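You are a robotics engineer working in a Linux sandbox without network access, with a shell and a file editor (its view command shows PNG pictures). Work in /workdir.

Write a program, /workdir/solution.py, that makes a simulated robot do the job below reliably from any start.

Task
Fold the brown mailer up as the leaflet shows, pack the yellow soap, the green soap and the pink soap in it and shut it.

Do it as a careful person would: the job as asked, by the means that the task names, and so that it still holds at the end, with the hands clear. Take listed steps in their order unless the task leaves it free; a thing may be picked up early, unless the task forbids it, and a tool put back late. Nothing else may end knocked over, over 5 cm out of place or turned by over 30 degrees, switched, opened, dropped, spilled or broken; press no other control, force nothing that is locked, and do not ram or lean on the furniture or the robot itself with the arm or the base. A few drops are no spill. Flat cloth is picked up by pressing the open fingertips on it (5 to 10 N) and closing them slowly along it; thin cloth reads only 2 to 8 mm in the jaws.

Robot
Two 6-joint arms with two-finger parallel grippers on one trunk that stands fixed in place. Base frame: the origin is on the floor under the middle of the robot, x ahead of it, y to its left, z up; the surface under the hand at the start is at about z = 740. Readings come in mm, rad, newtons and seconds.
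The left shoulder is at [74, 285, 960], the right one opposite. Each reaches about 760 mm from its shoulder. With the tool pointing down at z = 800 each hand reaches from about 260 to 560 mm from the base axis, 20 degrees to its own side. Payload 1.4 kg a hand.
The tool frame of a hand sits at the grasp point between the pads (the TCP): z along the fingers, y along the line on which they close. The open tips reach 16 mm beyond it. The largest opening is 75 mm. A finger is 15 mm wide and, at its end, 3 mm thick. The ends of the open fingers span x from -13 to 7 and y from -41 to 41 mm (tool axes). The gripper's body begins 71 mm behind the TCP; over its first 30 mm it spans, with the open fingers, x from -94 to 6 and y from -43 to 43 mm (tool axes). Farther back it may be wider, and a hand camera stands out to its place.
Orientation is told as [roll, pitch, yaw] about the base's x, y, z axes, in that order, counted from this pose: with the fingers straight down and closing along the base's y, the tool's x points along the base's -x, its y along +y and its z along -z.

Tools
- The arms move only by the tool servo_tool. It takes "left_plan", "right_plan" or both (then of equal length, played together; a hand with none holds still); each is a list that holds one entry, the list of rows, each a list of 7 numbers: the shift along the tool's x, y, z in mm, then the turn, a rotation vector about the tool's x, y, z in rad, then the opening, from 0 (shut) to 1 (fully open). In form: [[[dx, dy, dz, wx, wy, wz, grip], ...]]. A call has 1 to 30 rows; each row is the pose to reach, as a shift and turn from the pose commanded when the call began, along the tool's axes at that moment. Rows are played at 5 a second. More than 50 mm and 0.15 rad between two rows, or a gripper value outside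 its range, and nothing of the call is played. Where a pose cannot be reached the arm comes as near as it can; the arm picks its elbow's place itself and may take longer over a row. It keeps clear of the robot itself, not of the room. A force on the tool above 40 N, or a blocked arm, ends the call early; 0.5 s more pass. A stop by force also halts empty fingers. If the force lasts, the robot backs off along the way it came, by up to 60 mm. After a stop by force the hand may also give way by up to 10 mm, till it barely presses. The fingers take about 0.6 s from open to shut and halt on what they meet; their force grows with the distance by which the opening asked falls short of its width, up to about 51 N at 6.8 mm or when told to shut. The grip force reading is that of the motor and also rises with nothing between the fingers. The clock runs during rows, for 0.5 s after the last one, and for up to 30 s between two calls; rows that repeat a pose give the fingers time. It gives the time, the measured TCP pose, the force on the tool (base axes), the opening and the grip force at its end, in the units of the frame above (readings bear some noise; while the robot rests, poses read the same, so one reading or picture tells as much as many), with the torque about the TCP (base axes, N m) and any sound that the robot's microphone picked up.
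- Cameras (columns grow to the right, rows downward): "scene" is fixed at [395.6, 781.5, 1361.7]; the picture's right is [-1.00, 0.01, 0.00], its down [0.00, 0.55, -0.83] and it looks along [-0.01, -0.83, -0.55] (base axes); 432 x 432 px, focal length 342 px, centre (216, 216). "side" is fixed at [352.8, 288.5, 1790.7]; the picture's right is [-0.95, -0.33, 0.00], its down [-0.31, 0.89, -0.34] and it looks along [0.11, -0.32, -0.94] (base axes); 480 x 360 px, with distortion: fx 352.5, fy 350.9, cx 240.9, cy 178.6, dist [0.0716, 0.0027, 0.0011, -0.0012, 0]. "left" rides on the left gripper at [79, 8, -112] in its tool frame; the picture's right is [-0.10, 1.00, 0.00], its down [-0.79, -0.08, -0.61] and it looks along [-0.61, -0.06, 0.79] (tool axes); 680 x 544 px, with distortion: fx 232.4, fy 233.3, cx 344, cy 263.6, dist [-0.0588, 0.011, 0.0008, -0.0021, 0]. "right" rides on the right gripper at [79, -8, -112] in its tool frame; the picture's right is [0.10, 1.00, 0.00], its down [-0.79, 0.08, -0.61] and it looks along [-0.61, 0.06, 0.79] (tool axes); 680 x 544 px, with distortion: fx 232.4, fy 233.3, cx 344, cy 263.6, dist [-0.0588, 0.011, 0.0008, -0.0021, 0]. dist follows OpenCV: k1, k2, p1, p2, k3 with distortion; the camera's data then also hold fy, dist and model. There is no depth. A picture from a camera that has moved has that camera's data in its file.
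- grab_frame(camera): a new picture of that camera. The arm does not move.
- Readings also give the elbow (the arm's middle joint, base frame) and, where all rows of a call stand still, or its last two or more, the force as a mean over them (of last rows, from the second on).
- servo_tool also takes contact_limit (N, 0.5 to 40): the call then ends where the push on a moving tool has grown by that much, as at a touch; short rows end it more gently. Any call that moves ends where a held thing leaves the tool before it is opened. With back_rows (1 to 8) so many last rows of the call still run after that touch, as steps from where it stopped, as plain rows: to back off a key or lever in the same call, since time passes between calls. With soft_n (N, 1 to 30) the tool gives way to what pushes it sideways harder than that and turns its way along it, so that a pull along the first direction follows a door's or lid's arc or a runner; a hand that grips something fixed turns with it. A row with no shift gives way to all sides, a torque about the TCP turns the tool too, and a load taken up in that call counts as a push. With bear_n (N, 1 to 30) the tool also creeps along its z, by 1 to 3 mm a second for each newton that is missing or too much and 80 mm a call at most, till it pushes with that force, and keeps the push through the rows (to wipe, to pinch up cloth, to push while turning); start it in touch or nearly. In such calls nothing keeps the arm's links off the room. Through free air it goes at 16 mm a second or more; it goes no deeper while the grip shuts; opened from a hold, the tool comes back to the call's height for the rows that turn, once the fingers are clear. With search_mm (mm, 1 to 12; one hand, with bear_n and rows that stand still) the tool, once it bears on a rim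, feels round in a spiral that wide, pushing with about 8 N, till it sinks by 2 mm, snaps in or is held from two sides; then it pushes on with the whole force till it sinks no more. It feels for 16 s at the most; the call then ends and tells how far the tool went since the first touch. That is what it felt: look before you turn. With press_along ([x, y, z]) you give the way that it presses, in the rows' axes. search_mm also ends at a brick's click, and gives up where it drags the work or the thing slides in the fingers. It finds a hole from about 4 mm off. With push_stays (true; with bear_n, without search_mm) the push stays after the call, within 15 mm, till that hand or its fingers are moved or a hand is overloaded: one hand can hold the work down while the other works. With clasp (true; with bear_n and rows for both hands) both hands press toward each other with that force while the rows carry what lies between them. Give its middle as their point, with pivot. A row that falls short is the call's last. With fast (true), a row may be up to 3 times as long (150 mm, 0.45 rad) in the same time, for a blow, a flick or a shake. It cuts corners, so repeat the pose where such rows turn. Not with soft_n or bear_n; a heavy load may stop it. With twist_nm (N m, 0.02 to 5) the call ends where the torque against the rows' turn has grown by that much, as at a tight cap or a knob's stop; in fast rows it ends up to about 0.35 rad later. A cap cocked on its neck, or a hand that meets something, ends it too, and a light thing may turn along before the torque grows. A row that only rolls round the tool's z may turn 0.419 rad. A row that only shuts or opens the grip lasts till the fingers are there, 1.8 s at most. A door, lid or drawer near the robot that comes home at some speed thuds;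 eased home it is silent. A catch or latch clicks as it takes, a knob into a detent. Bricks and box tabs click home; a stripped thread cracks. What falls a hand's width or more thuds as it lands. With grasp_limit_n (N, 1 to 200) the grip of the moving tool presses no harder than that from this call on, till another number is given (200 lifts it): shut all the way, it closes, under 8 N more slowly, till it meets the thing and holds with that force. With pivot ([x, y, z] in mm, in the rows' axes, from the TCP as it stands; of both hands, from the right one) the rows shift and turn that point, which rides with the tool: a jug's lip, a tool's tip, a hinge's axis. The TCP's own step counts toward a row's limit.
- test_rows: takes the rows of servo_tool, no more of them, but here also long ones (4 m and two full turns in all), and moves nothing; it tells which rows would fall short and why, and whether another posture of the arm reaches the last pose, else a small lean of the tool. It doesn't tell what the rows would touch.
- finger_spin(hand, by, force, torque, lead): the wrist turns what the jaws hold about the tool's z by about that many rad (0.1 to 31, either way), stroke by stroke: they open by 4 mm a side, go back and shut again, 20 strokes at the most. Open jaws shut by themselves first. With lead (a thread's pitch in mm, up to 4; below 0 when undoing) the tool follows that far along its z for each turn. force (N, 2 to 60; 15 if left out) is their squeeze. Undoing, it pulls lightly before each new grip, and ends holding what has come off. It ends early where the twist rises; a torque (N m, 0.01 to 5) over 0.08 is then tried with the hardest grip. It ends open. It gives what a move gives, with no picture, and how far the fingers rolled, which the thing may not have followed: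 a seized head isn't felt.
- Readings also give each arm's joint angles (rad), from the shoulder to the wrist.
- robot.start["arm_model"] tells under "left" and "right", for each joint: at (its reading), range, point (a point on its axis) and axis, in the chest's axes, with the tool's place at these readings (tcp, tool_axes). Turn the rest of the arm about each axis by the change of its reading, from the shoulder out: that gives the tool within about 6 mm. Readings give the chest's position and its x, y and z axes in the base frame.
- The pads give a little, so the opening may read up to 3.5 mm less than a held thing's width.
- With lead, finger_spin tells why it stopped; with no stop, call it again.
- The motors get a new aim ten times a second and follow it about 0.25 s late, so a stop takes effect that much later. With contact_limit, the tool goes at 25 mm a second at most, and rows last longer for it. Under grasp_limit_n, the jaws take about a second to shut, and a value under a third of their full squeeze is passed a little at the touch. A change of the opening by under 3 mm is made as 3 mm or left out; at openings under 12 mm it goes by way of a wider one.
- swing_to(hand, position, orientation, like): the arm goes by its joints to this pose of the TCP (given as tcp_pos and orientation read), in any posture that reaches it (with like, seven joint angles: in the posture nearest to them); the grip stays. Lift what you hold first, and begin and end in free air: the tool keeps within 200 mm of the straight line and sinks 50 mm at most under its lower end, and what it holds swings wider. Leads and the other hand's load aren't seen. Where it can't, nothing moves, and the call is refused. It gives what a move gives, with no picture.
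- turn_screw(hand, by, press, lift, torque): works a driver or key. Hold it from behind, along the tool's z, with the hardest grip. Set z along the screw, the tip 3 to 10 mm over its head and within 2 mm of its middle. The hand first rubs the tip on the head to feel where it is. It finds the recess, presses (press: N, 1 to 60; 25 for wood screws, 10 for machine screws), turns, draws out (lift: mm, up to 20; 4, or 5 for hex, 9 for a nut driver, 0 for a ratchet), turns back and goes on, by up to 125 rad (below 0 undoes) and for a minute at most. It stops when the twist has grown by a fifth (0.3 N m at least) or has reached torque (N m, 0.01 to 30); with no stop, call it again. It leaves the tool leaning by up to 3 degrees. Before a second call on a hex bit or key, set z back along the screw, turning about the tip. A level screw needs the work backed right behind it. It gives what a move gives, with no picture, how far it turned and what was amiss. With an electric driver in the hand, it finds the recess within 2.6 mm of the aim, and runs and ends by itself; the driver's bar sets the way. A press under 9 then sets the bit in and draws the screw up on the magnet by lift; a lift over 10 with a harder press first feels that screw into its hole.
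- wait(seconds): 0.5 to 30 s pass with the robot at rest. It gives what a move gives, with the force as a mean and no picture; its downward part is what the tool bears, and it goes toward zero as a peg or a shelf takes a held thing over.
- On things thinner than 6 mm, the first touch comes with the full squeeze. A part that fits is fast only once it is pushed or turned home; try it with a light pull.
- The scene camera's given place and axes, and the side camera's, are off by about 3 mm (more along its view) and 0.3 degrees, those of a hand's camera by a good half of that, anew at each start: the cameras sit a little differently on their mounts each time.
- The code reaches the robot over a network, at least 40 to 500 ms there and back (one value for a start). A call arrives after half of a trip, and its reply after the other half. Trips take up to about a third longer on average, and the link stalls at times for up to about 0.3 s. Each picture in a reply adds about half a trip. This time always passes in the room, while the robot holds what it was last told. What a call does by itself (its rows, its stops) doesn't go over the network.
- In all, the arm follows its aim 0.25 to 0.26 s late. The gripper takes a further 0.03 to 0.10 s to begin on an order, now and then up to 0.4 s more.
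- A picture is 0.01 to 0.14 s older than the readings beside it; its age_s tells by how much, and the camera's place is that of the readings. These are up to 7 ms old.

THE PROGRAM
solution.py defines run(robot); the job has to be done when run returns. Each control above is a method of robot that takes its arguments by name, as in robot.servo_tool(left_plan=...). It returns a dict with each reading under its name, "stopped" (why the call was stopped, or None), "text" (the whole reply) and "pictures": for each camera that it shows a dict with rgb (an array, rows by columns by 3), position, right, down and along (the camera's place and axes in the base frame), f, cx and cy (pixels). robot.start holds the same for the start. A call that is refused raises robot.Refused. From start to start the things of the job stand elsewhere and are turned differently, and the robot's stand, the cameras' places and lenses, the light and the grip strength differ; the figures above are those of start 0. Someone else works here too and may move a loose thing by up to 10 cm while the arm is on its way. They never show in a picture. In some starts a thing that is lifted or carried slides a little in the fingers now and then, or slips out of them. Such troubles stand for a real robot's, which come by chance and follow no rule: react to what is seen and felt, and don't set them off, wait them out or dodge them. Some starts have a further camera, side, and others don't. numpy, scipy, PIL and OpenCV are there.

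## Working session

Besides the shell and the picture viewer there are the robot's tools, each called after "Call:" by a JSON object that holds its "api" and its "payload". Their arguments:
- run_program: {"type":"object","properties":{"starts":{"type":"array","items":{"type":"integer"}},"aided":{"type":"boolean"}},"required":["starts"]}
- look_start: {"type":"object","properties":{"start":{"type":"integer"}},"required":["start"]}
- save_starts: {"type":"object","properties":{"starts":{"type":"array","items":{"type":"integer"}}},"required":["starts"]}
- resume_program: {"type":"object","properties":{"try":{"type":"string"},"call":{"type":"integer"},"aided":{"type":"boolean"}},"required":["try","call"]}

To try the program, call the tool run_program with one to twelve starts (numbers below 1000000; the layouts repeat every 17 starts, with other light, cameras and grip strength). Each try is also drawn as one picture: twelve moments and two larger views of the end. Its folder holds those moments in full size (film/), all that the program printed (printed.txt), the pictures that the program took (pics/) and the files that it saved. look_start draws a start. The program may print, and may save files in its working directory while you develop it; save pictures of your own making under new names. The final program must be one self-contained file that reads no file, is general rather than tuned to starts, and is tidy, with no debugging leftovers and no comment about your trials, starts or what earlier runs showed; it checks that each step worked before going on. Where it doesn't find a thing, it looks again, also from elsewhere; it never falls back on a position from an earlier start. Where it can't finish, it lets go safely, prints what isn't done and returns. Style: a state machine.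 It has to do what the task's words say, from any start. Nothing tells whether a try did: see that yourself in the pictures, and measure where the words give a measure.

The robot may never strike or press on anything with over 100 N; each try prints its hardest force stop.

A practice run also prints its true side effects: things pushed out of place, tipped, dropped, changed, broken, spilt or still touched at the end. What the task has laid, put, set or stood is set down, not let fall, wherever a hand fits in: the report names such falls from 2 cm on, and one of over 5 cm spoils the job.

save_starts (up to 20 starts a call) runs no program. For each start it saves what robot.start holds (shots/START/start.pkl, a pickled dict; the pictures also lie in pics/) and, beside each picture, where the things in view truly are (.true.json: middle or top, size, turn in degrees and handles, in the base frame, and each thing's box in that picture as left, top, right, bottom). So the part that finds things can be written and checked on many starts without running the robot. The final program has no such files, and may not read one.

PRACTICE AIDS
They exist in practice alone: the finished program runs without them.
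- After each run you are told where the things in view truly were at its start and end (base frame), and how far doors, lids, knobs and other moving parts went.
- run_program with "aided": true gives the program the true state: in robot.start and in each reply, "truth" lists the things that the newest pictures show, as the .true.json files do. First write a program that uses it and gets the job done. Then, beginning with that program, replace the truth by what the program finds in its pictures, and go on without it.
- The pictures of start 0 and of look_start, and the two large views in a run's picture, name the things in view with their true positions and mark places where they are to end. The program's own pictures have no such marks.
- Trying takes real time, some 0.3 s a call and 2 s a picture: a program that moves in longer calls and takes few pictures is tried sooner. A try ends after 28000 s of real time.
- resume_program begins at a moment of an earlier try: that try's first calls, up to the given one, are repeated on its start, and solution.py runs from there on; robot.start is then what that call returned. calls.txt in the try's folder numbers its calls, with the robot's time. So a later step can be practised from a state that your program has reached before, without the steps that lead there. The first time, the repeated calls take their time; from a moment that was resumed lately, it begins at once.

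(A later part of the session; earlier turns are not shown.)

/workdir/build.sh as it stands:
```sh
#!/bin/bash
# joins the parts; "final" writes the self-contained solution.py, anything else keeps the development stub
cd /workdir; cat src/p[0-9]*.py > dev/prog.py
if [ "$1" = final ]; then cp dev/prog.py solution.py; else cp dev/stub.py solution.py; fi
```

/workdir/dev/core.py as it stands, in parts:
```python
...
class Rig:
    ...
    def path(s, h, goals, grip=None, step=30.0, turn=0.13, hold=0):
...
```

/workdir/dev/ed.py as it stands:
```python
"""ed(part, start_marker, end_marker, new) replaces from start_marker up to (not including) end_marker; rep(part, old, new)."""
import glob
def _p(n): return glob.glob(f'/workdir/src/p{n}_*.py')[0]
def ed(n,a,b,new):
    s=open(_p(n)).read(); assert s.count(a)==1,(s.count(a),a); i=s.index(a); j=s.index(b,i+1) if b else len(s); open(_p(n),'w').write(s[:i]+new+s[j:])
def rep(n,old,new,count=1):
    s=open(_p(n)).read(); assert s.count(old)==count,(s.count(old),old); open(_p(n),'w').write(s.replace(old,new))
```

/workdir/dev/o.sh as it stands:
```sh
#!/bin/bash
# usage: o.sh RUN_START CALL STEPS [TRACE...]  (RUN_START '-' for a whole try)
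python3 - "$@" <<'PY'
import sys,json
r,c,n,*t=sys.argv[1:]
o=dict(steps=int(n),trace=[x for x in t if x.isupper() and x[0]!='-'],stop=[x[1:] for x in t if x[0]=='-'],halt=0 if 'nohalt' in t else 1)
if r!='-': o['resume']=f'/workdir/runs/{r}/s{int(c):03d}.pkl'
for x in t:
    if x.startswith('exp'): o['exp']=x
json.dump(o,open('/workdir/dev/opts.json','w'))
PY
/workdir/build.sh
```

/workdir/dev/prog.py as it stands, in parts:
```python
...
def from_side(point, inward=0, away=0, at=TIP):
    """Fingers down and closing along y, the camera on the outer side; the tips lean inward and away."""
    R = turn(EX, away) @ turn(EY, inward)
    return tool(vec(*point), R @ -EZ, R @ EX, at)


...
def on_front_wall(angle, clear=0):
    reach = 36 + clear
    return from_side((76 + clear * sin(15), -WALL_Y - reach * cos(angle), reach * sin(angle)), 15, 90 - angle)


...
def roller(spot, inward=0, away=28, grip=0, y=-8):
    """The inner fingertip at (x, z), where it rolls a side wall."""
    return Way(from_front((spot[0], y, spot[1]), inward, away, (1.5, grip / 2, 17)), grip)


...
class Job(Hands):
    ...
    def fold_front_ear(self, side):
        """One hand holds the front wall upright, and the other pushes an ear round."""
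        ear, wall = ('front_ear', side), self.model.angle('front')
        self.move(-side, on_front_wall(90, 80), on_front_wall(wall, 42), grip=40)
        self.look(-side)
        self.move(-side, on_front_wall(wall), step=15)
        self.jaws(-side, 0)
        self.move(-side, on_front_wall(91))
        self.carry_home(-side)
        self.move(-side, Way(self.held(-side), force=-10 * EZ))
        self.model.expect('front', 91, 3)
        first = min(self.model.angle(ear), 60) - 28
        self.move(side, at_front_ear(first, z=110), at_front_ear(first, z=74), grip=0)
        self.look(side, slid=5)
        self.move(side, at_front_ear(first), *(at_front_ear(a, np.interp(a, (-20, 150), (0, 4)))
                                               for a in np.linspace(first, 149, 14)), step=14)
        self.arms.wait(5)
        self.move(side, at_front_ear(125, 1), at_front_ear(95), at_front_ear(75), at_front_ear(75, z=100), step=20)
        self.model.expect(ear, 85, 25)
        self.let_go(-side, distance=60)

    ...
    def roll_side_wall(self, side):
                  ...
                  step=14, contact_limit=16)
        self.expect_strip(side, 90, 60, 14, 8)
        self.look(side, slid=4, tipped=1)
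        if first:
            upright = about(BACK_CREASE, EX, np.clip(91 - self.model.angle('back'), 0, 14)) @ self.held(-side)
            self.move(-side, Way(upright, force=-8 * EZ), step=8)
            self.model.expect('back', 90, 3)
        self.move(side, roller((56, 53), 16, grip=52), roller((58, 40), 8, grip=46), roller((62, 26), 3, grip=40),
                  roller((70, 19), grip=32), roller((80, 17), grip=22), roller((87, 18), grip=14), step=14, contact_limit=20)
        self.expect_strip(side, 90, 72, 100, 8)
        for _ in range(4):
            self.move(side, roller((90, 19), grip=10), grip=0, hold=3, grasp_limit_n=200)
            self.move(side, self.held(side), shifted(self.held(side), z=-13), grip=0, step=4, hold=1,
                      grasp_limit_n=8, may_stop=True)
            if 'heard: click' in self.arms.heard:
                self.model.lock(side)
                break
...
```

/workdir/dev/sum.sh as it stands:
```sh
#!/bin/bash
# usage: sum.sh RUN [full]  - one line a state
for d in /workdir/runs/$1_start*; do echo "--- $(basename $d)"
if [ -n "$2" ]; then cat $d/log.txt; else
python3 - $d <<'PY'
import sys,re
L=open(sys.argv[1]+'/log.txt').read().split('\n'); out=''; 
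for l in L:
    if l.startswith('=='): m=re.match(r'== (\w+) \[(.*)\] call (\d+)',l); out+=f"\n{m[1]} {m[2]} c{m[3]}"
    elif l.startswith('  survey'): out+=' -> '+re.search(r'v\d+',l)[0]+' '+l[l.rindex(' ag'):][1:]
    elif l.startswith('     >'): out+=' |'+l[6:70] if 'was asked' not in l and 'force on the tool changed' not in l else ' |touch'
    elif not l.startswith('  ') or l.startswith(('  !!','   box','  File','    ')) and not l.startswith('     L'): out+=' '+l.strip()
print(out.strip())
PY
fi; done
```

Call:
{"api": "run_program", "payload": {"starts": [0,1,2,4], "aided": true}}

```text
start 0: the program ran to its end; ended at 305 s after 186 calls; force stops 0; side effects: order box left back ear is still touched; order box right side is still touched; order box right inner is still touched; picture: runs/105_start0/film.png
truly, at the start (base frame, mm): brown mailer middle [371.0, -9.0, 741.0], turned -105.0 degrees; yellow soap middle [337.0, 270.0, 748.0], turned -115.0 degrees; brown mailer inside top [375.0, -10.0, 743.0], turned -105.0 degrees; green soap middle [333.0, -352.0, 748.0], turned -125.0 degrees; pink soap middle [510.0, -338.0, 748.0], turned -106.0 degrees; brown mailer right inner wall middle [320.0, -201.0, 741.0], turned to -0.0 degrees (shut 90.0, open 0.0); brown mailer right wall top middle [329.0, -168.0, 741.0], turned to -0.0 degrees (shut 90.0, open 0.0); brown mailer right outer wall middle [338.0, -134.0, 741.0], turned to -0.0 degrees (shut 90.0, open 0.0); brown mailer right back ear middle [420.0, -143.0, 741.0], turned to 0.0 degrees (shut 90.0, open 0.0); brown mailer front wall middle [291.0, 12.0, 741.0], turned to 0.0 degrees (shut 90.0, open 0.0); brown mailer right front ear middle [262.0, -102.0, 741.0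], turned to -0.0 degrees (shut 90.0, open 0.0); brown mailer left front ear middle [322.0, 126.0, 741.0], turned to -0.0 degrees (shut 90.0, open 0.0); brown mailer right lid wing middle [502.0, -157.0, 741.0], turned to 0.0 degrees (shut 90.0, open 0.0); brown mailer left outer wall middle [404.0, 117.0, 741.0], turned to -0.0 degrees (shut 90.0, open 0.0); brown mailer back wall middle [452.0, -30.0, 741.0], turned to -0.0 degrees (shut 90.0, open 0.0); brown mailer left wall top middle [413.0, 151.0, 741.0], turned to -0.0 degrees (shut 90.0, open 0.0)
truly, at the end (base frame, mm): brown mailer middle [403.0, -20.0, 741.0], turned -89.0 degrees; yellow soap middle [337.0, 270.0, 748.0], turned -115.0 degrees; brown mailer inside top [407.0, -20.0, 743.0], turned -89.0 degrees; green soap middle [333.0, -352.0, 748.0], turned -125.0 degrees; pink soap middle [510.0, -338.0, 748.0], turned -106.0 degrees; brown mailer right inner wall middle [404.0, -105.0, 776.0], turned to 91.2 degrees (shut 90.0, open 0.0); brown mailer right outer wall middle [404.0, -118.0, 773.0], turned to 90.5 degrees (shut 90.0, open 0.0); brown mailer left back ear middle [430.0, 75.0, 771.0], turned to 89.9 degrees (shut 90.0, open 0.0); brown mailer right front ear middle [374.0, -114.0, 772.0], turned to 93.2 degrees (shut 90.0, open 0.0); brown mailer right wall top middle [404.0, -114.0, 805.0], turned to 77.0 degrees (shut 90.0, open 0.0); brown mailer right back ear middle [432.0, -114.0, 771.0], turned to 92.7 degrees (shut 90.0, open 0.0); brown mailer left front ear middle [372.0, 73.0, 772.0], turned to 94.4 degrees (shut 90.0, open 0.0); brown mailer left outer wall middle [401.0, 110.0, 742.0], turned to 0.7 degrees (shut 90.0, open 0.0); brown mailer left lid wing middle [453.0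, 90.0, 854.0], turned to 0.0 degrees (shut 90.0, open 0.0); brown mailer left wall top middle [401.0, 145.0, 742.0], turned to 0.1 degrees (shut 90.0, open 0.0); brown mailer right lid wing middle [456.0, -130.0, 854.0], turned to -0.7 degrees (shut 90.0, open 0.0)
truly, parts that move: brown mailer right inner wall turns from 90 (shut) to 0 (open) degrees: -0 at the start, -0 to 91.2 on the way, 91.2 at the end; brown mailer right wall top turns from 90 (shut) to 0 (open) degrees: -0 at the start, -0 to 79.1 on the way, 77 at the end; brown mailer right outer wall turns from 90 (shut) to 0 (open) degrees: -0 at the start, -0 to 90.5 on the way, 90.5 at the end; brown mailer right back ear turns from 90 (shut) to 0 (open) degrees: 0 at the start, 0 to 158.3 on the way, 92.7 at the end; brown mailer front wall turns from 90 (shut) to 0 (open) degrees: 0 at the start, 0 to 152.1 on the way, 88.3 at the end; brown mailer right front ear turns from 90 (shut) to 0 (open) degrees: -0 at the start, -48.1 to 166.1 on the way, 93.2 at the end; brown mailer left front ear turns from 90 (shut) to 0 (open) degrees: -0 at the start, -48.1 to 161.8 on the way, 94.4 at the end; brown mailer right lid wing turns from 90 (shut) to 0 (open) degrees: 0 at the start, -0.7 to 0 on the way, -0.7 at the end

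start 1: the program ran to its end; ended at 326 s after 168 calls; force stops 1, the hardest at 40 N; side effects: order box right front ear is still touched; picture: runs/105_start1/film.png
truly, at the start (base frame, mm): brown mailer middle [419.0, 148.0, 741.0], turned -117.0 degrees; yellow soap middle [396.0, 376.0, 748.0], turned -61.0 degrees; brown mailer inside top [422.0, 146.0, 743.0], turned -117.0 degrees; green soap middle [367.0, -260.0, 748.0], turned -99.0 degrees; pink soap middle [479.0, -274.0, 748.0], turned -76.0 degrees; brown mailer front wall middle [345.0, 185.0, 741.0], turned to 0.0 degrees (shut 90.0, open 0.0); brown mailer left front ear middle [398.0, 289.0, 741.0], turned to -0.0 degrees (shut 90.0, open 0.0); brown mailer right inner wall middle [330.0, -30.0, 741.0], turned to -0.0 degrees (shut 90.0, open 0.0); brown mailer right front ear middle [293.0, 79.0, 741.0], turned to -0.0 degrees (shut 90.0, open 0.0); brown mailer right wall top middle [345.0, 0.0, 741.0], turned to -0.0 degrees (shut 90.0, open 0.0); brown mailer left outer wall middle [477.0, 264.0, 741.0], turned to -0.0 degrees (shut 90.0, open 0.0); brown mailer right outer wall middle [361.0, 31.0, 741.0], turned to -0.0 degrees (shut 90.0, open 0.0); brown mailer left wall top middle [492.0, 295.0, 741.0], turned to -0.0 degrees (shut 90.0, open 0.0); brown mailer back wall middle [493.0, 110.0, 741.0], turned to -0.0 degrees (shut 90.0, open 0.0); brown mailer left inner wall middle [508.0, 325.0, 741.0], turned to -0.0 degrees (shut 90.0, open 0.0); brown mailer left back ear middle [544.0, 216.0, 741.0], turned to 0.0 degrees (shut 90.0, open 0.0)
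truly, at the end (base frame, mm): brown mailer middle [406.0, 24.0, 741.0], turned -92.0 degrees; yellow soap middle [396.0, 376.0, 748.0], turned -61.0 degrees; brown mailer inside top [410.0, 24.0, 743.0], turned -92.0 degrees; green soap middle [367.0, -260.0, 748.0], turned -99.0 degrees; pink soap middle [479.0, -274.0, 748.0], turned -76.0 degrees; brown mailer right front ear middle [375.0, -66.0, 770.0], turned to 101.7 degrees (shut 90.0, open 0.0); brown mailer right outer wall middle [402.0, -106.0, 742.0], turned to 0.0 degrees (shut 90.0, open 0.0); brown mailer front wall middle [356.0, 25.0, 773.0], turned to 92.7 degrees (shut 90.0, open 0.0); brown mailer right back ear middle [459.0, -73.0, 779.0], turned to 89.9 degrees (shut 90.0, open 0.0); brown mailer right wall top middle [401.0, -141.0, 742.0], turned to 0.1 degrees (shut 90.0, open 0.0); brown mailer right inner wall middle [400.0, -175.0, 742.0], turned to 0.0 degrees (shut 90.0, open 0.0); brown mailer back wall middle [479.0, 22.0, 764.0], turned to 45.8 degrees (shut 90.0, open 0.0); brown mailer left front ear middle [353.0, 142.0, 772.0], turned to -16.3 degrees (shut 90.0, open 0.0); brown mailer right lid wing middle [533.0, -90.0, 822.0], turned to 0.0 degrees (shut 90.0, open 0.0); brown mailer left back ear middle [465.0, 117.0, 779.0], turned to 89.9 degrees (shut 90.0, open 0.0); brown mailer left wall top middle [411.0, 188.0, 742.0], turned to 0.0 degrees (shut 90.0, open 0.0)
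truly, parts that move: brown mailer front wall turns from 90 (shut) to 0 (open) degrees: 0 at the start, 0 to 148.8 on the way, 92.7 at the end; brown mailer left front ear turns from 90 (shut) to 0 (open) degrees: -0 at the start, -35.1 to 0.1 on the way, -16.3 at the end; brown mailer right inner wall turns from 90 (shut) to 0 (open) degrees: -0 at the start, -0 to -0 on the way, 0 at the end; brown mailer right front ear turns from 90 (shut) to 0 (open) degrees: -0 at the start, -35.1 to 163.9 on the way, 101.7 at the end; brown mailer right wall top turns from 90 (shut) to 0 (open) degrees: -0 at the start, -0 to 0.1 on the way, 0.1 at the end; brown mailer left outer wall turns from 90 (shut) to 0 (open) degrees: -0 at the start, -0 to 0.8 on the way, 0 at the end; brown mailer right outer wall turns from 90 (shut) to 0 (open) degrees: -0 at the start, -0 to 0.8 on the way, 0 at the end; brown mailer left wall top turns from 90 (shut) to 0 (open) degrees: -0 at the start, -0 to -0 on the way, 0 at the end

start 2: the program ran to its end; ended at 240 s after 147 calls; force stops 1, the hardest at 40 N; side effects: order box right front ear is still touched; picture: runs/105_start2/film.png
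truly, at the start (base frame, mm): brown mailer middle [351.0, 33.0, 741.0], turned -31.0 degrees; yellow soap middle [360.0, 331.0, 748.0], turned -57.0 degrees; brown mailer inside top [353.0, 37.0, 743.0], turned -31.0 degrees; green soap middle [288.0, -320.0, 748.0], turned -102.0 degrees; pink soap middle [408.0, -302.0, 748.0], turned -82.0 degrees; brown mailer back wall middle [394.0, 105.0, 741.0], turned to -0.0 degrees (shut 90.0, open 0.0); brown mailer right front ear middle [411.0, -97.0, 741.0], turned to -0.0 degrees (shut 90.0, open 0.0); brown mailer left outer wall middle [240.0, 100.0, 741.0], turned to -0.0 degrees (shut 90.0, open 0.0); brown mailer left back ear middle [292.0, 163.0, 741.0], turned to 0.0 degrees (shut 90.0, open 0.0); brown mailer front wall middle [309.0, -38.0, 741.0], turned to 0.0 degrees (shut 90.0, open 0.0); brown mailer left wall top middle [210.0, 117.0, 741.0], turned to -0.0 degrees (shut 90.0, open 0.0); brown mailer left front ear middle [209.0, 23.0, 741.0], turned to -0.0 degrees (shut 90.0, open 0.0); brown mailer lid middle [435.0, 175.0, 741.0], turned to -0.0 degrees (shut 90.0, open 0.0); brown mailer left lid wing middle [341.0, 231.0, 741.0], turned to 0.0 degrees (shut 90.0, open 0.0); brown mailer left inner wall middle [180.0, 135.0, 741.0], turned to -0.0 degrees (shut 90.0, open 0.0); brown mailer right back ear middle [494.0, 43.0, 741.0], turned to 0.0 degrees (shut 90.0, open 0.0)
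truly, at the end (base frame, mm): brown mailer middle [410.0, 14.0, 741.0], turned -90.0 degrees; yellow soap middle [360.0, 331.0, 748.0], turned -57.0 degrees; brown mailer inside top [414.0, 14.0, 743.0], turned -90.0 degrees; green soap middle [288.0, -320.0, 748.0], turned -102.0 degrees; pink soap middle [408.0, -302.0, 748.0], turned -82.0 degrees; brown mailer right front ear middle [382.0, -76.0, 770.0], turned to 103.0 degrees (shut 90.0, open 0.0); brown mailer front wall middle [360.0, 14.0, 773.0], turned to 92.7 degrees (shut 90.0, open 0.0); brown mailer right outer wall middle [410.0, -116.0, 742.0], turned to 0.1 degrees (shut 90.0, open 0.0); brown mailer right back ear middle [466.0, -81.0, 779.0], turned to 90.2 degrees (shut 90.0, open 0.0); brown mailer right wall top middle [409.0, -151.0, 742.0], turned to 0.1 degrees (shut 90.0, open 0.0); brown mailer right inner wall middle [409.0, -185.0, 742.0], turned to -0.0 degrees (shut 90.0, open 0.0); brown mailer back wall middle [484.0, 14.0, 764.0], turned to 45.8 degrees (shut 90.0, open 0.0); brown mailer left front ear middle [355.0, 131.0, 772.0], turned to -14.5 degrees (shut 90.0, open 0.0); brown mailer right lid wing middle [540.0, -97.0, 822.0], turned to -0.2 degrees (shut 90.0, open 0.0); brown mailer left back ear middle [467.0, 108.0, 779.0], turned to 90.2 degrees (shut 90.0, open 0.0); brown mailer left wall top middle [411.0, 179.0, 742.0], turned to -0.0 degrees (shut 90.0, open 0.0)
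truly, parts that move: brown mailer back wall turns from 90 (shut) to 0 (open) degrees: -0 at the start, -0 to 92.8 on the way, 45.8 at the end; brown mailer right front ear turns from 90 (shut) to 0 (open) degrees: -0 at the start, -31.5 to 165.7 on the way, 103 at the end; brown mailer left outer wall turns from 90 (shut) to 0 (open) degrees: -0 at the start, -0 to 0.8 on the way, 0.1 at the end; brown mailer left back ear turns from 90 (shut) to 0 (open) degrees: 0 at the start, 0 to 157.8 on the way, 90.2 at the end; brown mailer front wall turns from 90 (shut) to 0 (open) degrees: 0 at the start, 0 to 147.9 on the way, 92.7 at the end; brown mailer left wall top turns from 90 (shut) to 0 (open) degrees: -0 at the start, -0 to -0 on the way, -0 at the end; brown mailer left front ear turns from 90 (shut) to 0 (open) degrees: -0 at the start, -31.5 to 0.2 on the way, -14.5 at the end; brown mailer lid turns from 90 (shut) to 0 (open) degrees: -0 at the start, -3 to -0 on the way, -1.1 at the end

start 4: the program ran to its end; ended at 277 s after 149 calls; force stops 1, the hardest at 43 N; side effects: order box right front ear is still touched; picture: runs/105_start4/film.png
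truly, at the start (base frame, mm): brown mailer middle [277.0, -58.0, 741.0], turned -83.0 degrees; yellow soap middle [287.0, 269.0, 748.0], turned -57.0 degrees; brown mailer inside top [281.0, -58.0, 743.0], turned -83.0 degrees; green soap middle [298.0, -376.0, 748.0], turned -102.0 degrees; pink soap middle [384.0, -331.0, 748.0], turned -85.0 degrees; brown mailer left outer wall middle [262.0, 71.0, 741.0], turned to -0.0 degrees (shut 90.0, open 0.0); brown mailer left back ear middle [344.0, 68.0, 741.0], turned to 0.0 degrees (shut 90.0, open 0.0); brown mailer left wall top middle [258.0, 105.0, 741.0], turned to -0.0 degrees (shut 90.0, open 0.0); brown mailer left front ear middle [182.0, 49.0, 741.0], turned to -0.0 degrees (shut 90.0, open 0.0); brown mailer back wall middle [360.0, -48.0, 741.0], turned to -0.0 degrees (shut 90.0, open 0.0); brown mailer front wall middle [195.0, -68.0, 741.0], turned to 0.0 degrees (shut 90.0, open 0.0); brown mailer left inner wall middle [253.0, 139.0, 741.0], turned to -0.0 degrees (shut 90.0, open 0.0); brown mailer left lid wing middle [427.0, 71.0, 741.0], turned to 0.0 degrees (shut 90.0, open 0.0); brown mailer lid middle [440.0, -39.0, 741.0], turned to -0.0 degrees (shut 90.0, open 0.0); brown mailer right inner wall middle [301.0, -256.0, 741.0], turned to -0.0 degrees (shut 90.0, open 0.0); brown mailer right outer wall middle [293.0, -187.0, 741.0], turned to -0.0 degrees (shut 90.0, open 0.0)
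truly, at the end (base frame, mm): brown mailer middle [411.0, -30.0, 741.0], turned -89.0 degrees; yellow soap middle [287.0, 269.0, 748.0], turned -57.0 degrees; brown mailer inside top [415.0, -29.0, 743.0], turned -89.0 degrees; green soap middle [298.0, -376.0, 748.0], turned -102.0 degrees; pink soap middle [384.0, -331.0, 748.0], turned -85.0 degrees; brown mailer right front ear middle [385.0, -121.0, 770.0], turned to 100.0 degrees (shut 90.0, open 0.0); brown mailer right outer wall middle [413.0, -159.0, 742.0], turned to 0.1 degrees (shut 90.0, open 0.0); brown mailer front wall middle [361.0, -30.0, 773.0], turned to 92.7 degrees (shut 90.0, open 0.0); brown mailer right back ear middle [469.0, -123.0, 779.0], turned to 90.3 degrees (shut 90.0, open 0.0); brown mailer right wall top middle [414.0, -194.0, 742.0], turned to -0.0 degrees (shut 90.0, open 0.0); brown mailer right inner wall middle [415.0, -228.0, 742.0], turned to -0.0 degrees (shut 90.0, open 0.0); brown mailer back wall middle [485.0, -28.0, 764.0], turned to 45.8 degrees (shut 90.0, open 0.0); brown mailer left front ear middle [353.0, 86.0, 772.0], turned to -17.8 degrees (shut 90.0, open 0.0); brown mailer right lid wing middle [543.0, -138.0, 822.0], turned to 0.0 degrees (shut 90.0, open 0.0); brown mailer left back ear middle [466.0, 66.0, 779.0], turned to 89.5 degrees (shut 90.0, open 0.0); brown mailer left wall top middle [409.0, 135.0, 742.0], turned to 0.0 degrees (shut 90.0, open 0.0)
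truly, parts that move: brown mailer left outer wall turns from 90 (shut) to 0 (open) degrees: -0 at the start, -0 to 0.7 on the way, 0.2 at the end; brown mailer left back ear turns from 90 (shut) to 0 (open) degrees: 0 at the start, 0 to 158.1 on the way, 89.5 at the end; brown mailer left wall top turns from 90 (shut) to 0 (open) degrees: -0 at the start, -0 to -0 on the way, 0 at the end; brown mailer left front ear turns from 90 (shut) to 0 (open) degrees: -0 at the start, -38.8 to 0.2 on the way, -17.8 at the end; brown mailer back wall turns from 90 (shut) to 0 (open) degrees: -0 at the start, -0 to 92.8 on the way, 45.8 at the end; brown mailer front wall turns from 90 (shut) to 0 (open) degrees: 0 at the start, 0 to 149.7 on the way, 92.7 at the end; brown mailer left inner wall turns from 90 (shut) to 0 (open) degrees: -0 at the start, -0 to -0 on the way, 0 at the end; brown mailer left lid wing turns from 90 (shut) to 0 (open) degrees: 0 at the start, 0 to 0 on the way, 0 at the end
```

```bash
cd /workdir; dev/sum.sh 105
```

```text
--- 105_start0
FIND  c0 -> v2 ag85/85 st0 box(371,-9,-105)
CENTRE True c14 -> v10 ag83/83 st2 box(360,-23,-92)
BACK_EAR 1 c32 -> v17 ag82/84 st1 box(360,-23,-92) beR=93
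BACK_EAR -1 c55 -> v24 ag82/82 st1 box(359,-24,-92) beL=93 beR=93
BACK_WALL  c78 -> v30 ag84/82 st3 box(401,-24,-90) beL=90 beR=90
FRONT_WALL  c104 -> v36 ag75/71 st7 box(403,-25,-89) feL=-23 beL=90 feR=-23 beR=90
FRONT_EAR 1 c125 -> v40 ag72/73 st3 box(403,-22,-89) feL=-23 beL=90 feR=97 beR=90
FRONT_EAR -1 c144 -> v44 ag75/71 st2 box(402,-22,-89) feL=95 beL=90 feR=95 beR=90
SIDE_WALL 1 c163 |touch !! TROUBLE Trouble("stopped in row 8 (right hand): the force on the tool changed by as much as was asked; the commanded pose now lies on the row's line, as far along as the tool got") [1607, 57] box(403,-20,-89) iR=90 feR=93 tR=78 stopped
--- 105_start1
FIND  c0 -> v2 ag88/90 st2 box(419,148,-117)
CENTRE True c14 -> v12 ag84/78 st2 box(354,31,-106)
CENTRE True c36 -> v20 ag83/82 st1 box(360,25,-93)
BACK_EAR 1 c54 -> v27 ag80/82 st1 box(360,25,-93) beR=93
BACK_EAR -1 c77 -> v33 ag80/80 st1 box(360,25,-93) beL=92 beR=92
BACK_WALL  c97 -> v39 ag81/80 st3 box(400,25,-90) beL=90 beR=90
FRONT_WALL  c123 -> v45 ag72/69 st3 box(403,24,-92) feL=-16 beL=90 feR=-16 beR=90
FRONT_EAR 1 c144 -> v49 ag70/68 st4 box(406,24,-92) feL=-16 beL=90 feR=96 beR=90
FRONT_EAR -1 c163 | 167 stopped in row 3 (right hand): the force on the tool passed !! TROUBLE Trouble('stopped in row 3 (right hand): the force on the tool passed its limit at 40 N (the readings are from after the stop); the commanded pose is now the measured one') [1543, 57] box(406,24,-92) feR=102 front=93 stopped
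--- 105_start2
FIND  c0 -> v2 ag83/84 st1 box(351,33,-31)
CENTRE True c14 -> v12 ag87/86 st1 box(350,15,-87)
BACK_EAR 1 c36 -> v18 ag84/87 st1 box(350,15,-87) beR=93
BACK_EAR -1 c56 -> v24 ag85/85 st1 box(350,15,-87) beL=92 beR=93
BACK_WALL  c76 -> v30 ag79/75 st2 box(405,14,-90) beL=90 beR=90
FRONT_WALL  c102 -> v36 ag70/63 st2 box(408,14,-90) feL=-14 beL=90 feR=-14 beR=90
FRONT_EAR 1 c123 -> v40 ag63/63 st6 box(410,14,-90) feL=-14 beL=90 feR=97 beR=90
FRONT_EAR -1 c142 | 146 stopped in row 3 (right hand): the force on the tool passed !! TROUBLE Trouble('stopped in row 3 (right hand): the force on the tool passed its limit at 40 N (the readings are from after the stop); the commanded pose is now the measured one') [1543, 57] box(410,14,-90) feR=103 front=93 stopped
--- 105_start4
FIND  c0 -> v2 ag87/89 st1 box(277,-58,-83)
CENTRE True c14 -> v10 ag87/88 st1 box(297,-33,-88)
BACK_EAR 1 c32 -> v17 ag84/88 st1 box(297,-32,-88) beR=92
BACK_EAR -1 c55 -> v24 ag84/84 st1 box(297,-33,-88) beL=93 beR=92
BACK_WALL  c78 -> v30 ag79/79 st3 box(408,-28,-89) beL=90 beR=90
FRONT_WALL  c104 -> v36 ag65/66 st6 box(410,-28,-88) feL=-18 beL=90 feR=-18 beR=90
FRONT_EAR 1 c125 -> v40 ag62/70 st5 box(411,-30,-89) feL=-18 beL=90 feR=95 beR=90
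FRONT_EAR -1 c144 | 148 stopped in row 3 (right hand): the force on the tool passed !! TROUBLE Trouble('stopped in row 3 (right hand): the force on the tool passed its limit at 43 N (the readings are from after the stop); the commanded pose is now the measured one') [1543, 57] box(411,-30,-89) feR=100 front=93 stopped
```

```bash
cd /workdir && sed -n '/== FRONT_EAR \[1\]/,$p' runs/105_start0/log.txt | cut -c1-220; sed -n '/== FRONT_EAR \[-1\]/,$p' runs/105_start1/log.txt | cut -c1-200; sed -n 1607p dev/prog.py; grep -h -A14 "== SIDE_WALL" runs/09[46]_start3/log.txt | cut -c1-200
```

```text
== FRONT_EAR [1] call 125 t=200
  fold_front_ear  v38 L[ 88 -49  77] lag1 jump3 ag71 st4 box(403,-25,-89) front=88
  fold_front_ear  v39 R[121 -91  73] lag1 jump2 ag68 st1 box(402,-24,-89)
  survey  v40 R[161 -31 170] lag1 jump3 v41 L[159 -25 170] lag1 jump3 ag72/73 st3 box(403,-22,-89) feL=-23 beL=90 feR=97 beR=90
== FRONT_EAR [-1] call 144 t=234
  fold_front_ear  v42 R[ 88 -50  78] lag2 jump3 ag70 st3 box(403,-22,-89)
  fold_front_ear  v43 L[121 -91  73] lag1 jump2 ag74 st2 box(402,-22,-89)
  survey  v44 R[160 -32 168] lag2 jump3 v45 L[160 -24 169] lag1 jump3 ag75/71 st2 box(402,-22,-89) feL=95 beL=90 feR=95 beR=90
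== SIDE_WALL [1] call 163 t=268
  hold_back_wall  v46 L[96 63 74] lag2 jump4 ag80 st2 box(402,-22,-89)
  hold_back_wall  v47 L[95 38 40] lag4 jump2 ag49 st2 box(400,-23,-89) back=84
  roll_side_wall  v48 R[251  -2  45] lag0 jump7 ag69 st1 box(400,-23,-89)
  roll_side_wall  v49 R[167 -10  82] lag2 jump5 ag62 st3 box(403,-23,-89) tilt1 oR=65 tR=6 iR=6
  roll_side_wall  v50 R[85 -7 62] lag2 jump3 ag66 st2 box(402,-22,-90) oR=90 tR=67 iR=12
     > 185 stopped in row 8 (right hand): the force on the tool changed by as much as was asked; the commanded pose now lies on the row's line, as far along as the tool got
  !! TROUBLE Trouble("stopped in row 8 (right hand): the force on the tool changed by as much as was asked; the commanded pose now lies on the row's line, as far along as the tool got") [1607, 57]
   box(403,-20,-89) iR=90 feR=93 tR=78
stopped
== FRONT_EAR [-1] call 163 t=312
  fold_front_ear  v51 R[ 90 -50  78] lag0 jump3 ag69 st3 box(406,24,-92)
     > 167 stopped in row 3 (right hand): the force on the tool passed its limit at 40 N (the readings are from after the stop); the commanded pose is now the measured one
  !! TROUBLE Trouble('stopped in row 3 (right hand): the force on the tool passed its limit at 40 N (the readings are from after the stop); the commanded pose is now the measured one') [1543, 57]
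   box(406,24,-92) feR=102 front=93
stopped
        self.move(side, roller((56, 53), 16, grip=52), roller((58, 40), 8, grip=46), roller((62, 26), 3, grip=40),
== SIDE_WALL [1] call 212 t=372
  hold_back_wall  v32 L[95 63 73] lag1 jump4 ag79 st3 box(409,-24,-89)
  hold_back_wall  v33 L[95 38 39] lag2 jump1 ag43 st3 box(408,-24,-88) back=83
  roll_side_wall  v34 R[249  -1  45] lag2 jump6 ag53 st2 box(408,-24,-88)
  roll_side_wall  v35 R[167 -13  82] lag3 jump6 ag50 st3 box(411,-27,-89) tilt1 oR=65 tR=6 iR=6
  roll_side_wall  v36 R[85 -6 61] lag3 jump3 ag60 st4 box(410,-26,-89) beR=94~89 oR=91 tR=69 iR=11
     > 235 stopped in row 3 (right hand): the held thing left the tool; the commanded pose is now the measured one
  !! TROUBLE Trouble('stopped in row 3 (right hand): the held thing left the tool; the commanded pose is now the measured one') [1583, 57]
   box(411,-22,-88) iR=108 feR=90 beR=90
stopped
--
== SIDE_WALL [1] call 212 t=372
     L1553 v0 L[94 65 73] F[ 3 -5 -1] w35 box(409,-24,-89) beL=90 feL=100 back=45 front=87 feR=100
  hold_back_wall  v1 L[95 63 73] lag1 jump4 ag78 st3 box(409,-24,-89)
     L1556 v2 L[95 65 40] F[ 0 -2  2] w35 box(409,-24,-89)
     L1559 v3 L[94 40 40] F[ 0 -1  5] w2 box(411,-26,-88) back=84
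  hold_back_wall  v4 L[95 37 40] lag5 jump3 ag42 st3 box(411,-26,-88)
     L1574 v5 R[248  -8  45] F[ 0 -1  1] w0 box(411,-26,-88)
  roll_side_wall  v6 R[249  -3  47] lag2 jump5 ag54 st3 box(411,-26,-88)
     L1577 v7 L[104  42  39] F[-1  1  3] w2 box(415,-23,-86) tilt13 oL=13
     L1578 v8 R[204  -9  18] F[ 1  3 -2] w0 box(415,-23,-86) tilt13
     L1579 v9 L[89 41 39] F[ 3 -4 11] w2 box(416,-30,-88) tilt1 iR=8 tR=8 oL=1 oR=16
     L1580 v10 R[167  -9  87] F[ 2  0 -3] w60 box(412,-28,-90) tilt1 beL=91 oR=64
  roll_side_wall  v11 R[168  -6  81] lag3 jump6 ag51 st4 box(412,-28,-90) tilt1
     L1584 v12 R[85 -8 59] F[ 2 -1  3] w62 box(410,-26,-91) tilt1 tR=70 iR=12 oR=91 beR=94
  roll_side_wall  v13 R[85 -5 60] lag3 jump3 ag60 st4 box(411,-26,-91) beR=94~90
--
== SIDE_WALL [-1] call 258 t=435
     L1564 v22 R[ 95 -30  71] F[-1  0  2] w34 box(411,-22,-90)
  hold_side_wall  v23 R[ 91 -26  69] lag4 jump4 ag47 st3 box(411,-22,-90)
     L1566 v24 R[ 96 -10  27] F[ 1 -3  1] w34 box(411,-22,-90)
     L1393 v25 R[ 97 -19  28] F[0 1 3] w9 box(401,-27,-90)
     L1574 v26 L[242  -1  50] F[1 1 1] w0 box(401,-27,-90)
  roll_side_wall  v27 L[244   6  51] lag13 jump4 ag54 st2 box(401,-27,-90)
     L1577 v28 R[104  -6  29] F[-3  2 -2] w9 box(398,-32,-90) tilt13
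     L1578 v29 L[199   4  26] F[1 1 0] w0 box(398,-33,-90) tilt13
     L1579 v30 R[90 -8 29] F[ 3 -2  2] w9 box(398,-23,-90) tilt2 iL=8 tL=9 oL=19
     L1580 v31 L[160   1  97] F[ 1  1 -3] w60 box(398,-24,-90) tilt1 iL=5 tL=6 oL=69
  roll_side_wall  v32 L[162   1  88] lag12 jump7 ag53 st4 box(398,-24,-90) tilt1
     L1584 v33 L[80  1 69] F[ 4 -4  2] w60 box(398,-27,-90) tL=55 iL=13 oL=90
  roll_side_wall  v34 L[81  0 73] lag12 jump5 ag59 st3 box(398,-27,-90)
     L1593 v35 L[88 12 32] F[ 1 -2 11] w18 box(400,-32,-91) iL=74 tL=90 feL=92
```

```bash
cd /workdir && cat > /tmp/e1.py <<'E'
import sys; sys.path.insert(0,'/workdir/dev')
from ed import *
rep(6,"roller((87, 18), grip=14), step=14, contact_limit=20)","roller((87, 18), grip=14), step=14, contact_limit=20, may_stop=True)")
rep(5,'''    reach = 36 + clear
    return from_side((76 + clear * sin(15), -WALL_Y - reach * cos(angle), reach * sin(angle)), 15, 90 - angle)
''','''    reach = 39 + clear
    return from_side((65 + clear * sin(22), -WALL_Y - reach * cos(angle), reach * sin(angle)), 22, 90 - angle)
''')
rep(6,"on_front_wall(wall, 42), grip=40)","on_front_wall(wall, 40), grip=32)")
rep(6,"np.linspace(first, 149, 14)","np.linspace(first, 144, 14)")
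E
python3 /tmp/e1.py && dev/o.sh 105_start0 163 2 SIDE_WALL
```

```text
(no output)
```

Call:
{"api": "resume_program", "payload": {"try": "105_start0", "call": 163, "aided": true}}

```text
start 0: the program ran to its end; ended at 364 s after 93 calls; force stops 0; side effects: none; picture: runs/106_start0/film.png
truly, at the start (base frame, mm): brown mailer middle [371.0, -9.0, 741.0], turned -105.0 degrees; yellow soap middle [337.0, 270.0, 748.0], turned -115.0 degrees; brown mailer inside top [375.0, -10.0, 743.0], turned -105.0 degrees; green soap middle [333.0, -352.0, 748.0], turned -125.0 degrees; pink soap middle [510.0, -338.0, 748.0], turned -106.0 degrees; brown mailer right inner wall middle [320.0, -201.0, 741.0], turned to -0.0 degrees (shut 90.0, open 0.0); brown mailer right wall top middle [329.0, -168.0, 741.0], turned to -0.0 degrees (shut 90.0, open 0.0); brown mailer right outer wall middle [338.0, -134.0, 741.0], turned to -0.0 degrees (shut 90.0, open 0.0); brown mailer right back ear middle [420.0, -143.0, 741.0], turned to 0.0 degrees (shut 90.0, open 0.0); brown mailer front wall middle [291.0, 12.0, 741.0], turned to 0.0 degrees (shut 90.0, open 0.0); brown mailer right front ear middle [262.0, -102.0, 741.0], turned to -0.0 degrees (shut 90.0, open 0.0); brown mailer left front ear middle [322.0, 126.0, 741.0], turned to -0.0 degrees (shut 90.0, open 0.0); brown mailer right lid wing middle [502.0, -157.0, 741.0], turned to 0.0 degrees (shut 90.0, open 0.0); brown mailer left outer wall middle [404.0, 117.0, 741.0], turned to -0.0 degrees (shut 90.0, open 0.0); brown mailer back wall middle [452.0, -30.0, 741.0], turned to -0.0 degrees (shut 90.0, open 0.0); brown mailer left wall top middle [413.0, 151.0, 741.0], turned to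 -0.0 degrees (shut 90.0, open 0.0)
truly, at the end (base frame, mm): brown mailer middle [405.0, -26.0, 741.0], turned -91.0 degrees; yellow soap middle [337.0, 270.0, 748.0], turned -115.0 degrees; brown mailer inside top [409.0, -26.0, 743.0], turned -91.0 degrees; green soap middle [333.0, -352.0, 748.0], turned -125.0 degrees; pink soap middle [510.0, -338.0, 748.0], turned -106.0 degrees; brown mailer right lid wing middle [457.0, -137.0, 854.0], turned to -0.7 degrees (shut 90.0, open 0.0); brown mailer left lid wing middle [460.0, 84.0, 854.0], turned to 0.0 degrees (shut 90.0, open 0.0); brown mailer right wall top middle [404.0, -121.0, 805.0], turned to 79.6 degrees (shut 90.0, open 0.0); brown mailer left wall top middle [406.0, 69.0, 805.0], turned to 81.3 degrees (shut 90.0, open 0.0); brown mailer right outer wall middle [404.0, -124.0, 773.0], turned to 89.6 degrees (shut 90.0, open 0.0); brown mailer right inner wall middle [404.0, -117.0, 775.0], turned to 99.7 degrees (shut 90.0, open 0.0); brown mailer left outer wall middle [406.0, 73.0, 773.0], turned to 89.6 degrees (shut 90.0, open 0.0); brown mailer left front ear middle [377.0, 70.0, 772.0], turned to 89.6 degrees (shut 90.0, open 0.0); brown mailer left inner wall middle [406.0, 66.0, 775.0], turned to 97.9 degrees (shut 90.0, open 0.0); brown mailer right back ear middle [433.0, -121.0, 772.0], turned to 89.5 degrees (shut 90.0, open 0.0); brown mailer left back ear middle [436.0, 69.0, 772.0], turned to 89.5 degrees (shut 90.0, open 0.0)
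truly, parts that move: brown mailer right inner wall turns from 90 (shut) to 0 (open) degrees: -0 at the start, -0 to 110.4 on the way, 99.7 at the end; brown mailer right wall top turns from 90 (shut) to 0 (open) degrees: -0 at the start, -0 to 82.3 on the way, 79.6 at the end; brown mailer right outer wall turns from 90 (shut) to 0 (open) degrees: -0 at the start, -0 to 90.5 on the way, 89.6 at the end; brown mailer right back ear turns from 90 (shut) to 0 (open) degrees: 0 at the start, 0 to 158.3 on the way, 89.5 at the end; brown mailer front wall turns from 90 (shut) to 0 (open) degrees: 0 at the start, 0 to 152.1 on the way, 88.4 at the end; brown mailer right front ear turns from 90 (shut) to 0 (open) degrees: -0 at the start, -48.1 to 166.1 on the way, 89.7 at the end; brown mailer left front ear turns from 90 (shut) to 0 (open) degrees: -0 at the start, -48.1 to 161.8 on the way, 89.6 at the end; brown mailer right lid wing turns from 90 (shut) to 0 (open) degrees: 0 at the start, -0.7 to 0 on the way, -0.7 at the end
```

```bash
cd /workdir && cut -c1-150 runs/106_start0/log.txt
```

```text
== SIDE_WALL [1] call 163 t=268
     L1567 v0 L[94 64 74] F[ 4 -5  0] w34 box(402,-22,-89) beL=90 feL=95 back=46 front=88 feR=95
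  hold_back_wall  v1 L[96 63 74] lag2 jump4 ag81 st2 box(402,-22,-89)
     L1570 v2 L[95 65 38] F[ 2 -4  1] w34 box(402,-22,-89)
     L1573 v3 L[94 39 40] F[-1 -1  5] w2 box(402,-23,-88) back=84
  hold_back_wall  v4 L[96 38 39] lag4 jump3 ag48 st3 box(403,-23,-88)
     L1588 v5 R[249 -11  46] F[1 0 1] w0 box(403,-23,-88)
  roll_side_wall  v6 R[252  -3  45] lag1 jump6 ag68 st1 box(403,-23,-88)
     L1591 v7 L[105  42  39] F[-1  1  2] w2 box(408,-20,-86) tilt13 oL=13
     L1592 v8 R[204 -10  17] F[ 1  4 -2] w0 box(408,-20,-86) tilt13
     L1593 v9 L[91 41 38] F[2 0 7] w2 box(409,-27,-87) tilt1 iR=8 tR=8 oL=1 oR=16
     L1594 v10 R[166  -9  86] F[ 0  0 -3] w60 box(404,-24,-89) tilt1 iR=6 tR=6 oR=65
  roll_side_wall  v11 R[167  -9  81] lag2 jump5 ag63 st4 box(404,-24,-89) tilt1
     L1598 v12 R[84 -9 59] F[3 0 4] w60 box(404,-23,-90) tR=68 iR=12 oR=90 beR=92
  roll_side_wall  v13 R[85 -7 61] lag2 jump3 ag66 st2 box(404,-23,-90)
     L1605 v14 L[92 34 38] F[-1  3  4] w2 box(404,-23,-89)
     L1607 v15 R[91 -2 24] F[ 3 -2 15] w19 box(404,-21,-89) iR=85 feR=93 tR=81
     > 197 stopped in row 4 (right hand): the held thing left the tool; the commanded pose is now the measured one
     L1611 v16 R[93 -4 21] F[ 1 -2  1] w11 box(404,-20,-89) iR=108 feR=90 tR=70 beR=90
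     L1612 v17 R[94 -2  8] F[ 2 -4  9] w9 box(404,-20,-89) iR=110 back=90
     > 202 stopped in row 4 (right hand): the held thing left the tool; the commanded pose is now the measured one
     L1611 v18 R[96 -8 17] F[ 1 -1  0] w10 box(402,-23,-91) tilt1 iR=107 tR=73
     > 204 heard: click
     L1612 v19 R[97 -7 10] F[ 2 -8 25] w9 box(402,-22,-90) iR=100 tR=80
     L1619 v20 R[ 97 -40  78] F[-2  3 -1] w34 L[ 99 -31  81] F[-2  1 -1] w34 box(403,-22,-90)
     L1304 v21 R[162 -22 169] F[-1 -5  0] w75 L[164 -18 168] F[ 0 -4 -1] w75 box(403,-22,-90)
  survey  v22 R[160 -26 170] lag1 jump2 v23 L[163 -26 171] lag2 jump3 ag67/62 st3 box(403,-22,-90) feL=94 beL=90
== SIDE_WALL [-1] call 215 t=323
     L1578 v24 R[ 95 -29  74] F[0 0 2] w34 box(403,-22,-90)
  hold_side_wall  v25 R[ 92 -25  74] lag2 jump2 ag57 st2 box(403,-22,-90)
     L1580 v26 R[ 97 -11  29] F[-1  0  2] w34 box(403,-22,-90)
     L1588 v27 L[250 -11  44] F[0 0 1] w0 box(402,-23,-90)
  roll_side_wall  v28 L[249  -3  46] lag1 jump4 ag56 st3 box(402,-23,-90)
     L1591 v29 R[106  -5  29] F[0 1 2] w9 box(404,-29,-90) tilt13
     L1592 v30 L[204  -9  18] F[ 1  1 -1] w0 box(403,-28,-90) tilt13
     L1593 v31 R[92 -6 29] F[ 2 -1  4] w9 box(404,-19,-90) tilt2 iL=7 tL=8 oL=15
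     L1594 v32 L[166  -7  86] F[ 1  0 -3] w60 box(404,-21,-90) tilt1 oL=64
  roll_side_wall  v33 L[168 -12  79] lag2 jump8 ag56 st4 box(404,-21,-90) tilt1
     L1598 v34 L[84 -8 59] F[ 2 -1  3] w62 box(405,-22,-90) tL=65 iL=12 oL=90
  roll_side_wall  v35 L[85 -9 63] lag1 jump5 ag62 st2 box(405,-22,-90)
     L1607 v36 L[90 -3 23] F[ 1 -2 13] w18 box(405,-25,-91) iL=88 tL=79
     > 243 stopped in row 4 (left hand): the held thing left the tool; the commanded pose is now the measured one
     L1611 v37 L[93 -5 21] F[1 0 0] w10 box(405,-26,-91) iL=102 feL=90 tL=77
     > 245 heard: click
     L1612 v38 L[95 -3 13] F[ 2 -7 25] w9 box(405,-26,-91) iL=99 tL=81
     L1619 v39 R[ 95 -45  93] F[ 1  0 -2] w34 L[ 95 -39  69] F[-2  3 -1] w34 box(405,-26,-91)
     L1304 v40 R[162 -20 168] F[ 0 -4  0] w75 L[162 -23 169] F[ 0 -3  0] w75 box(405,-26,-91)
  survey  v41 R[160 -22 170] lag2 jump2 v42 L[161 -28 171] lag0 jump3 ag65/62 st3 box(405,-26,-91)
== PACK ['yellow'] call 256 t=364
stopped
```

```bash
cd /workdir && cat > dev/sum.sh <<'E'
#!/bin/bash
# usage: sum.sh RUN [full]  - short story of each start
for d in /workdir/runs/$1_start*; do echo "--- $(basename $d)"
if [ -n "$2" ]; then cat $d/log.txt; else
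python3 - $d <<'PY'
import sys,re
L=open(sys.argv[1]+'/log.txt').read().split('\n'); out=''
for l in L:
    if l.startswith('=='):
        m=re.match(r'== (\w+) \[(.*)\] call (\d+)',l); out+=f" {''.join(w[0]+w[1].lower() for w in m[1].split('_'))}{m[2].strip(chr(39))[:2].replace('1','R').replace('-R','L')}@{m[3]}"
    elif l.startswith('     >'):
        if not any(k in l for k in ('was asked','force on the tool changed','held thing left','heard: click')): out+=' |'+l[7:110]+'|'
    elif re.match(r'  \w+ +v\d+',l):
        ag=min(map(int,re.search(r' ag([-\d/]+)',l)[1].split('/'))); bad=[w for w in l.split() if re.search(r'=-?\d+~',w) and abs(int(w.split('=')[1].split('~')[0])-int(w.split('~')[1]))>8]
        tilt=re.search(r'tilt(\d+)',l)
        if ag<42 or bad or (tilt and int(tilt[1])>3): out+=f" [{re.search(r'v[0-9]+',l)[0]} ag{ag} {' '.join(bad)} {tilt[0] if tilt else ''}]"
    elif not l.startswith('  ') or l.startswith(('  !!','   box','  File','    ')) and not l.startswith('     L'): out+=' '+l.strip()[:230]
print(out.strip())
PY
fi; done
E
dev/o.sh - 0 99
```

```text
(no output)
```

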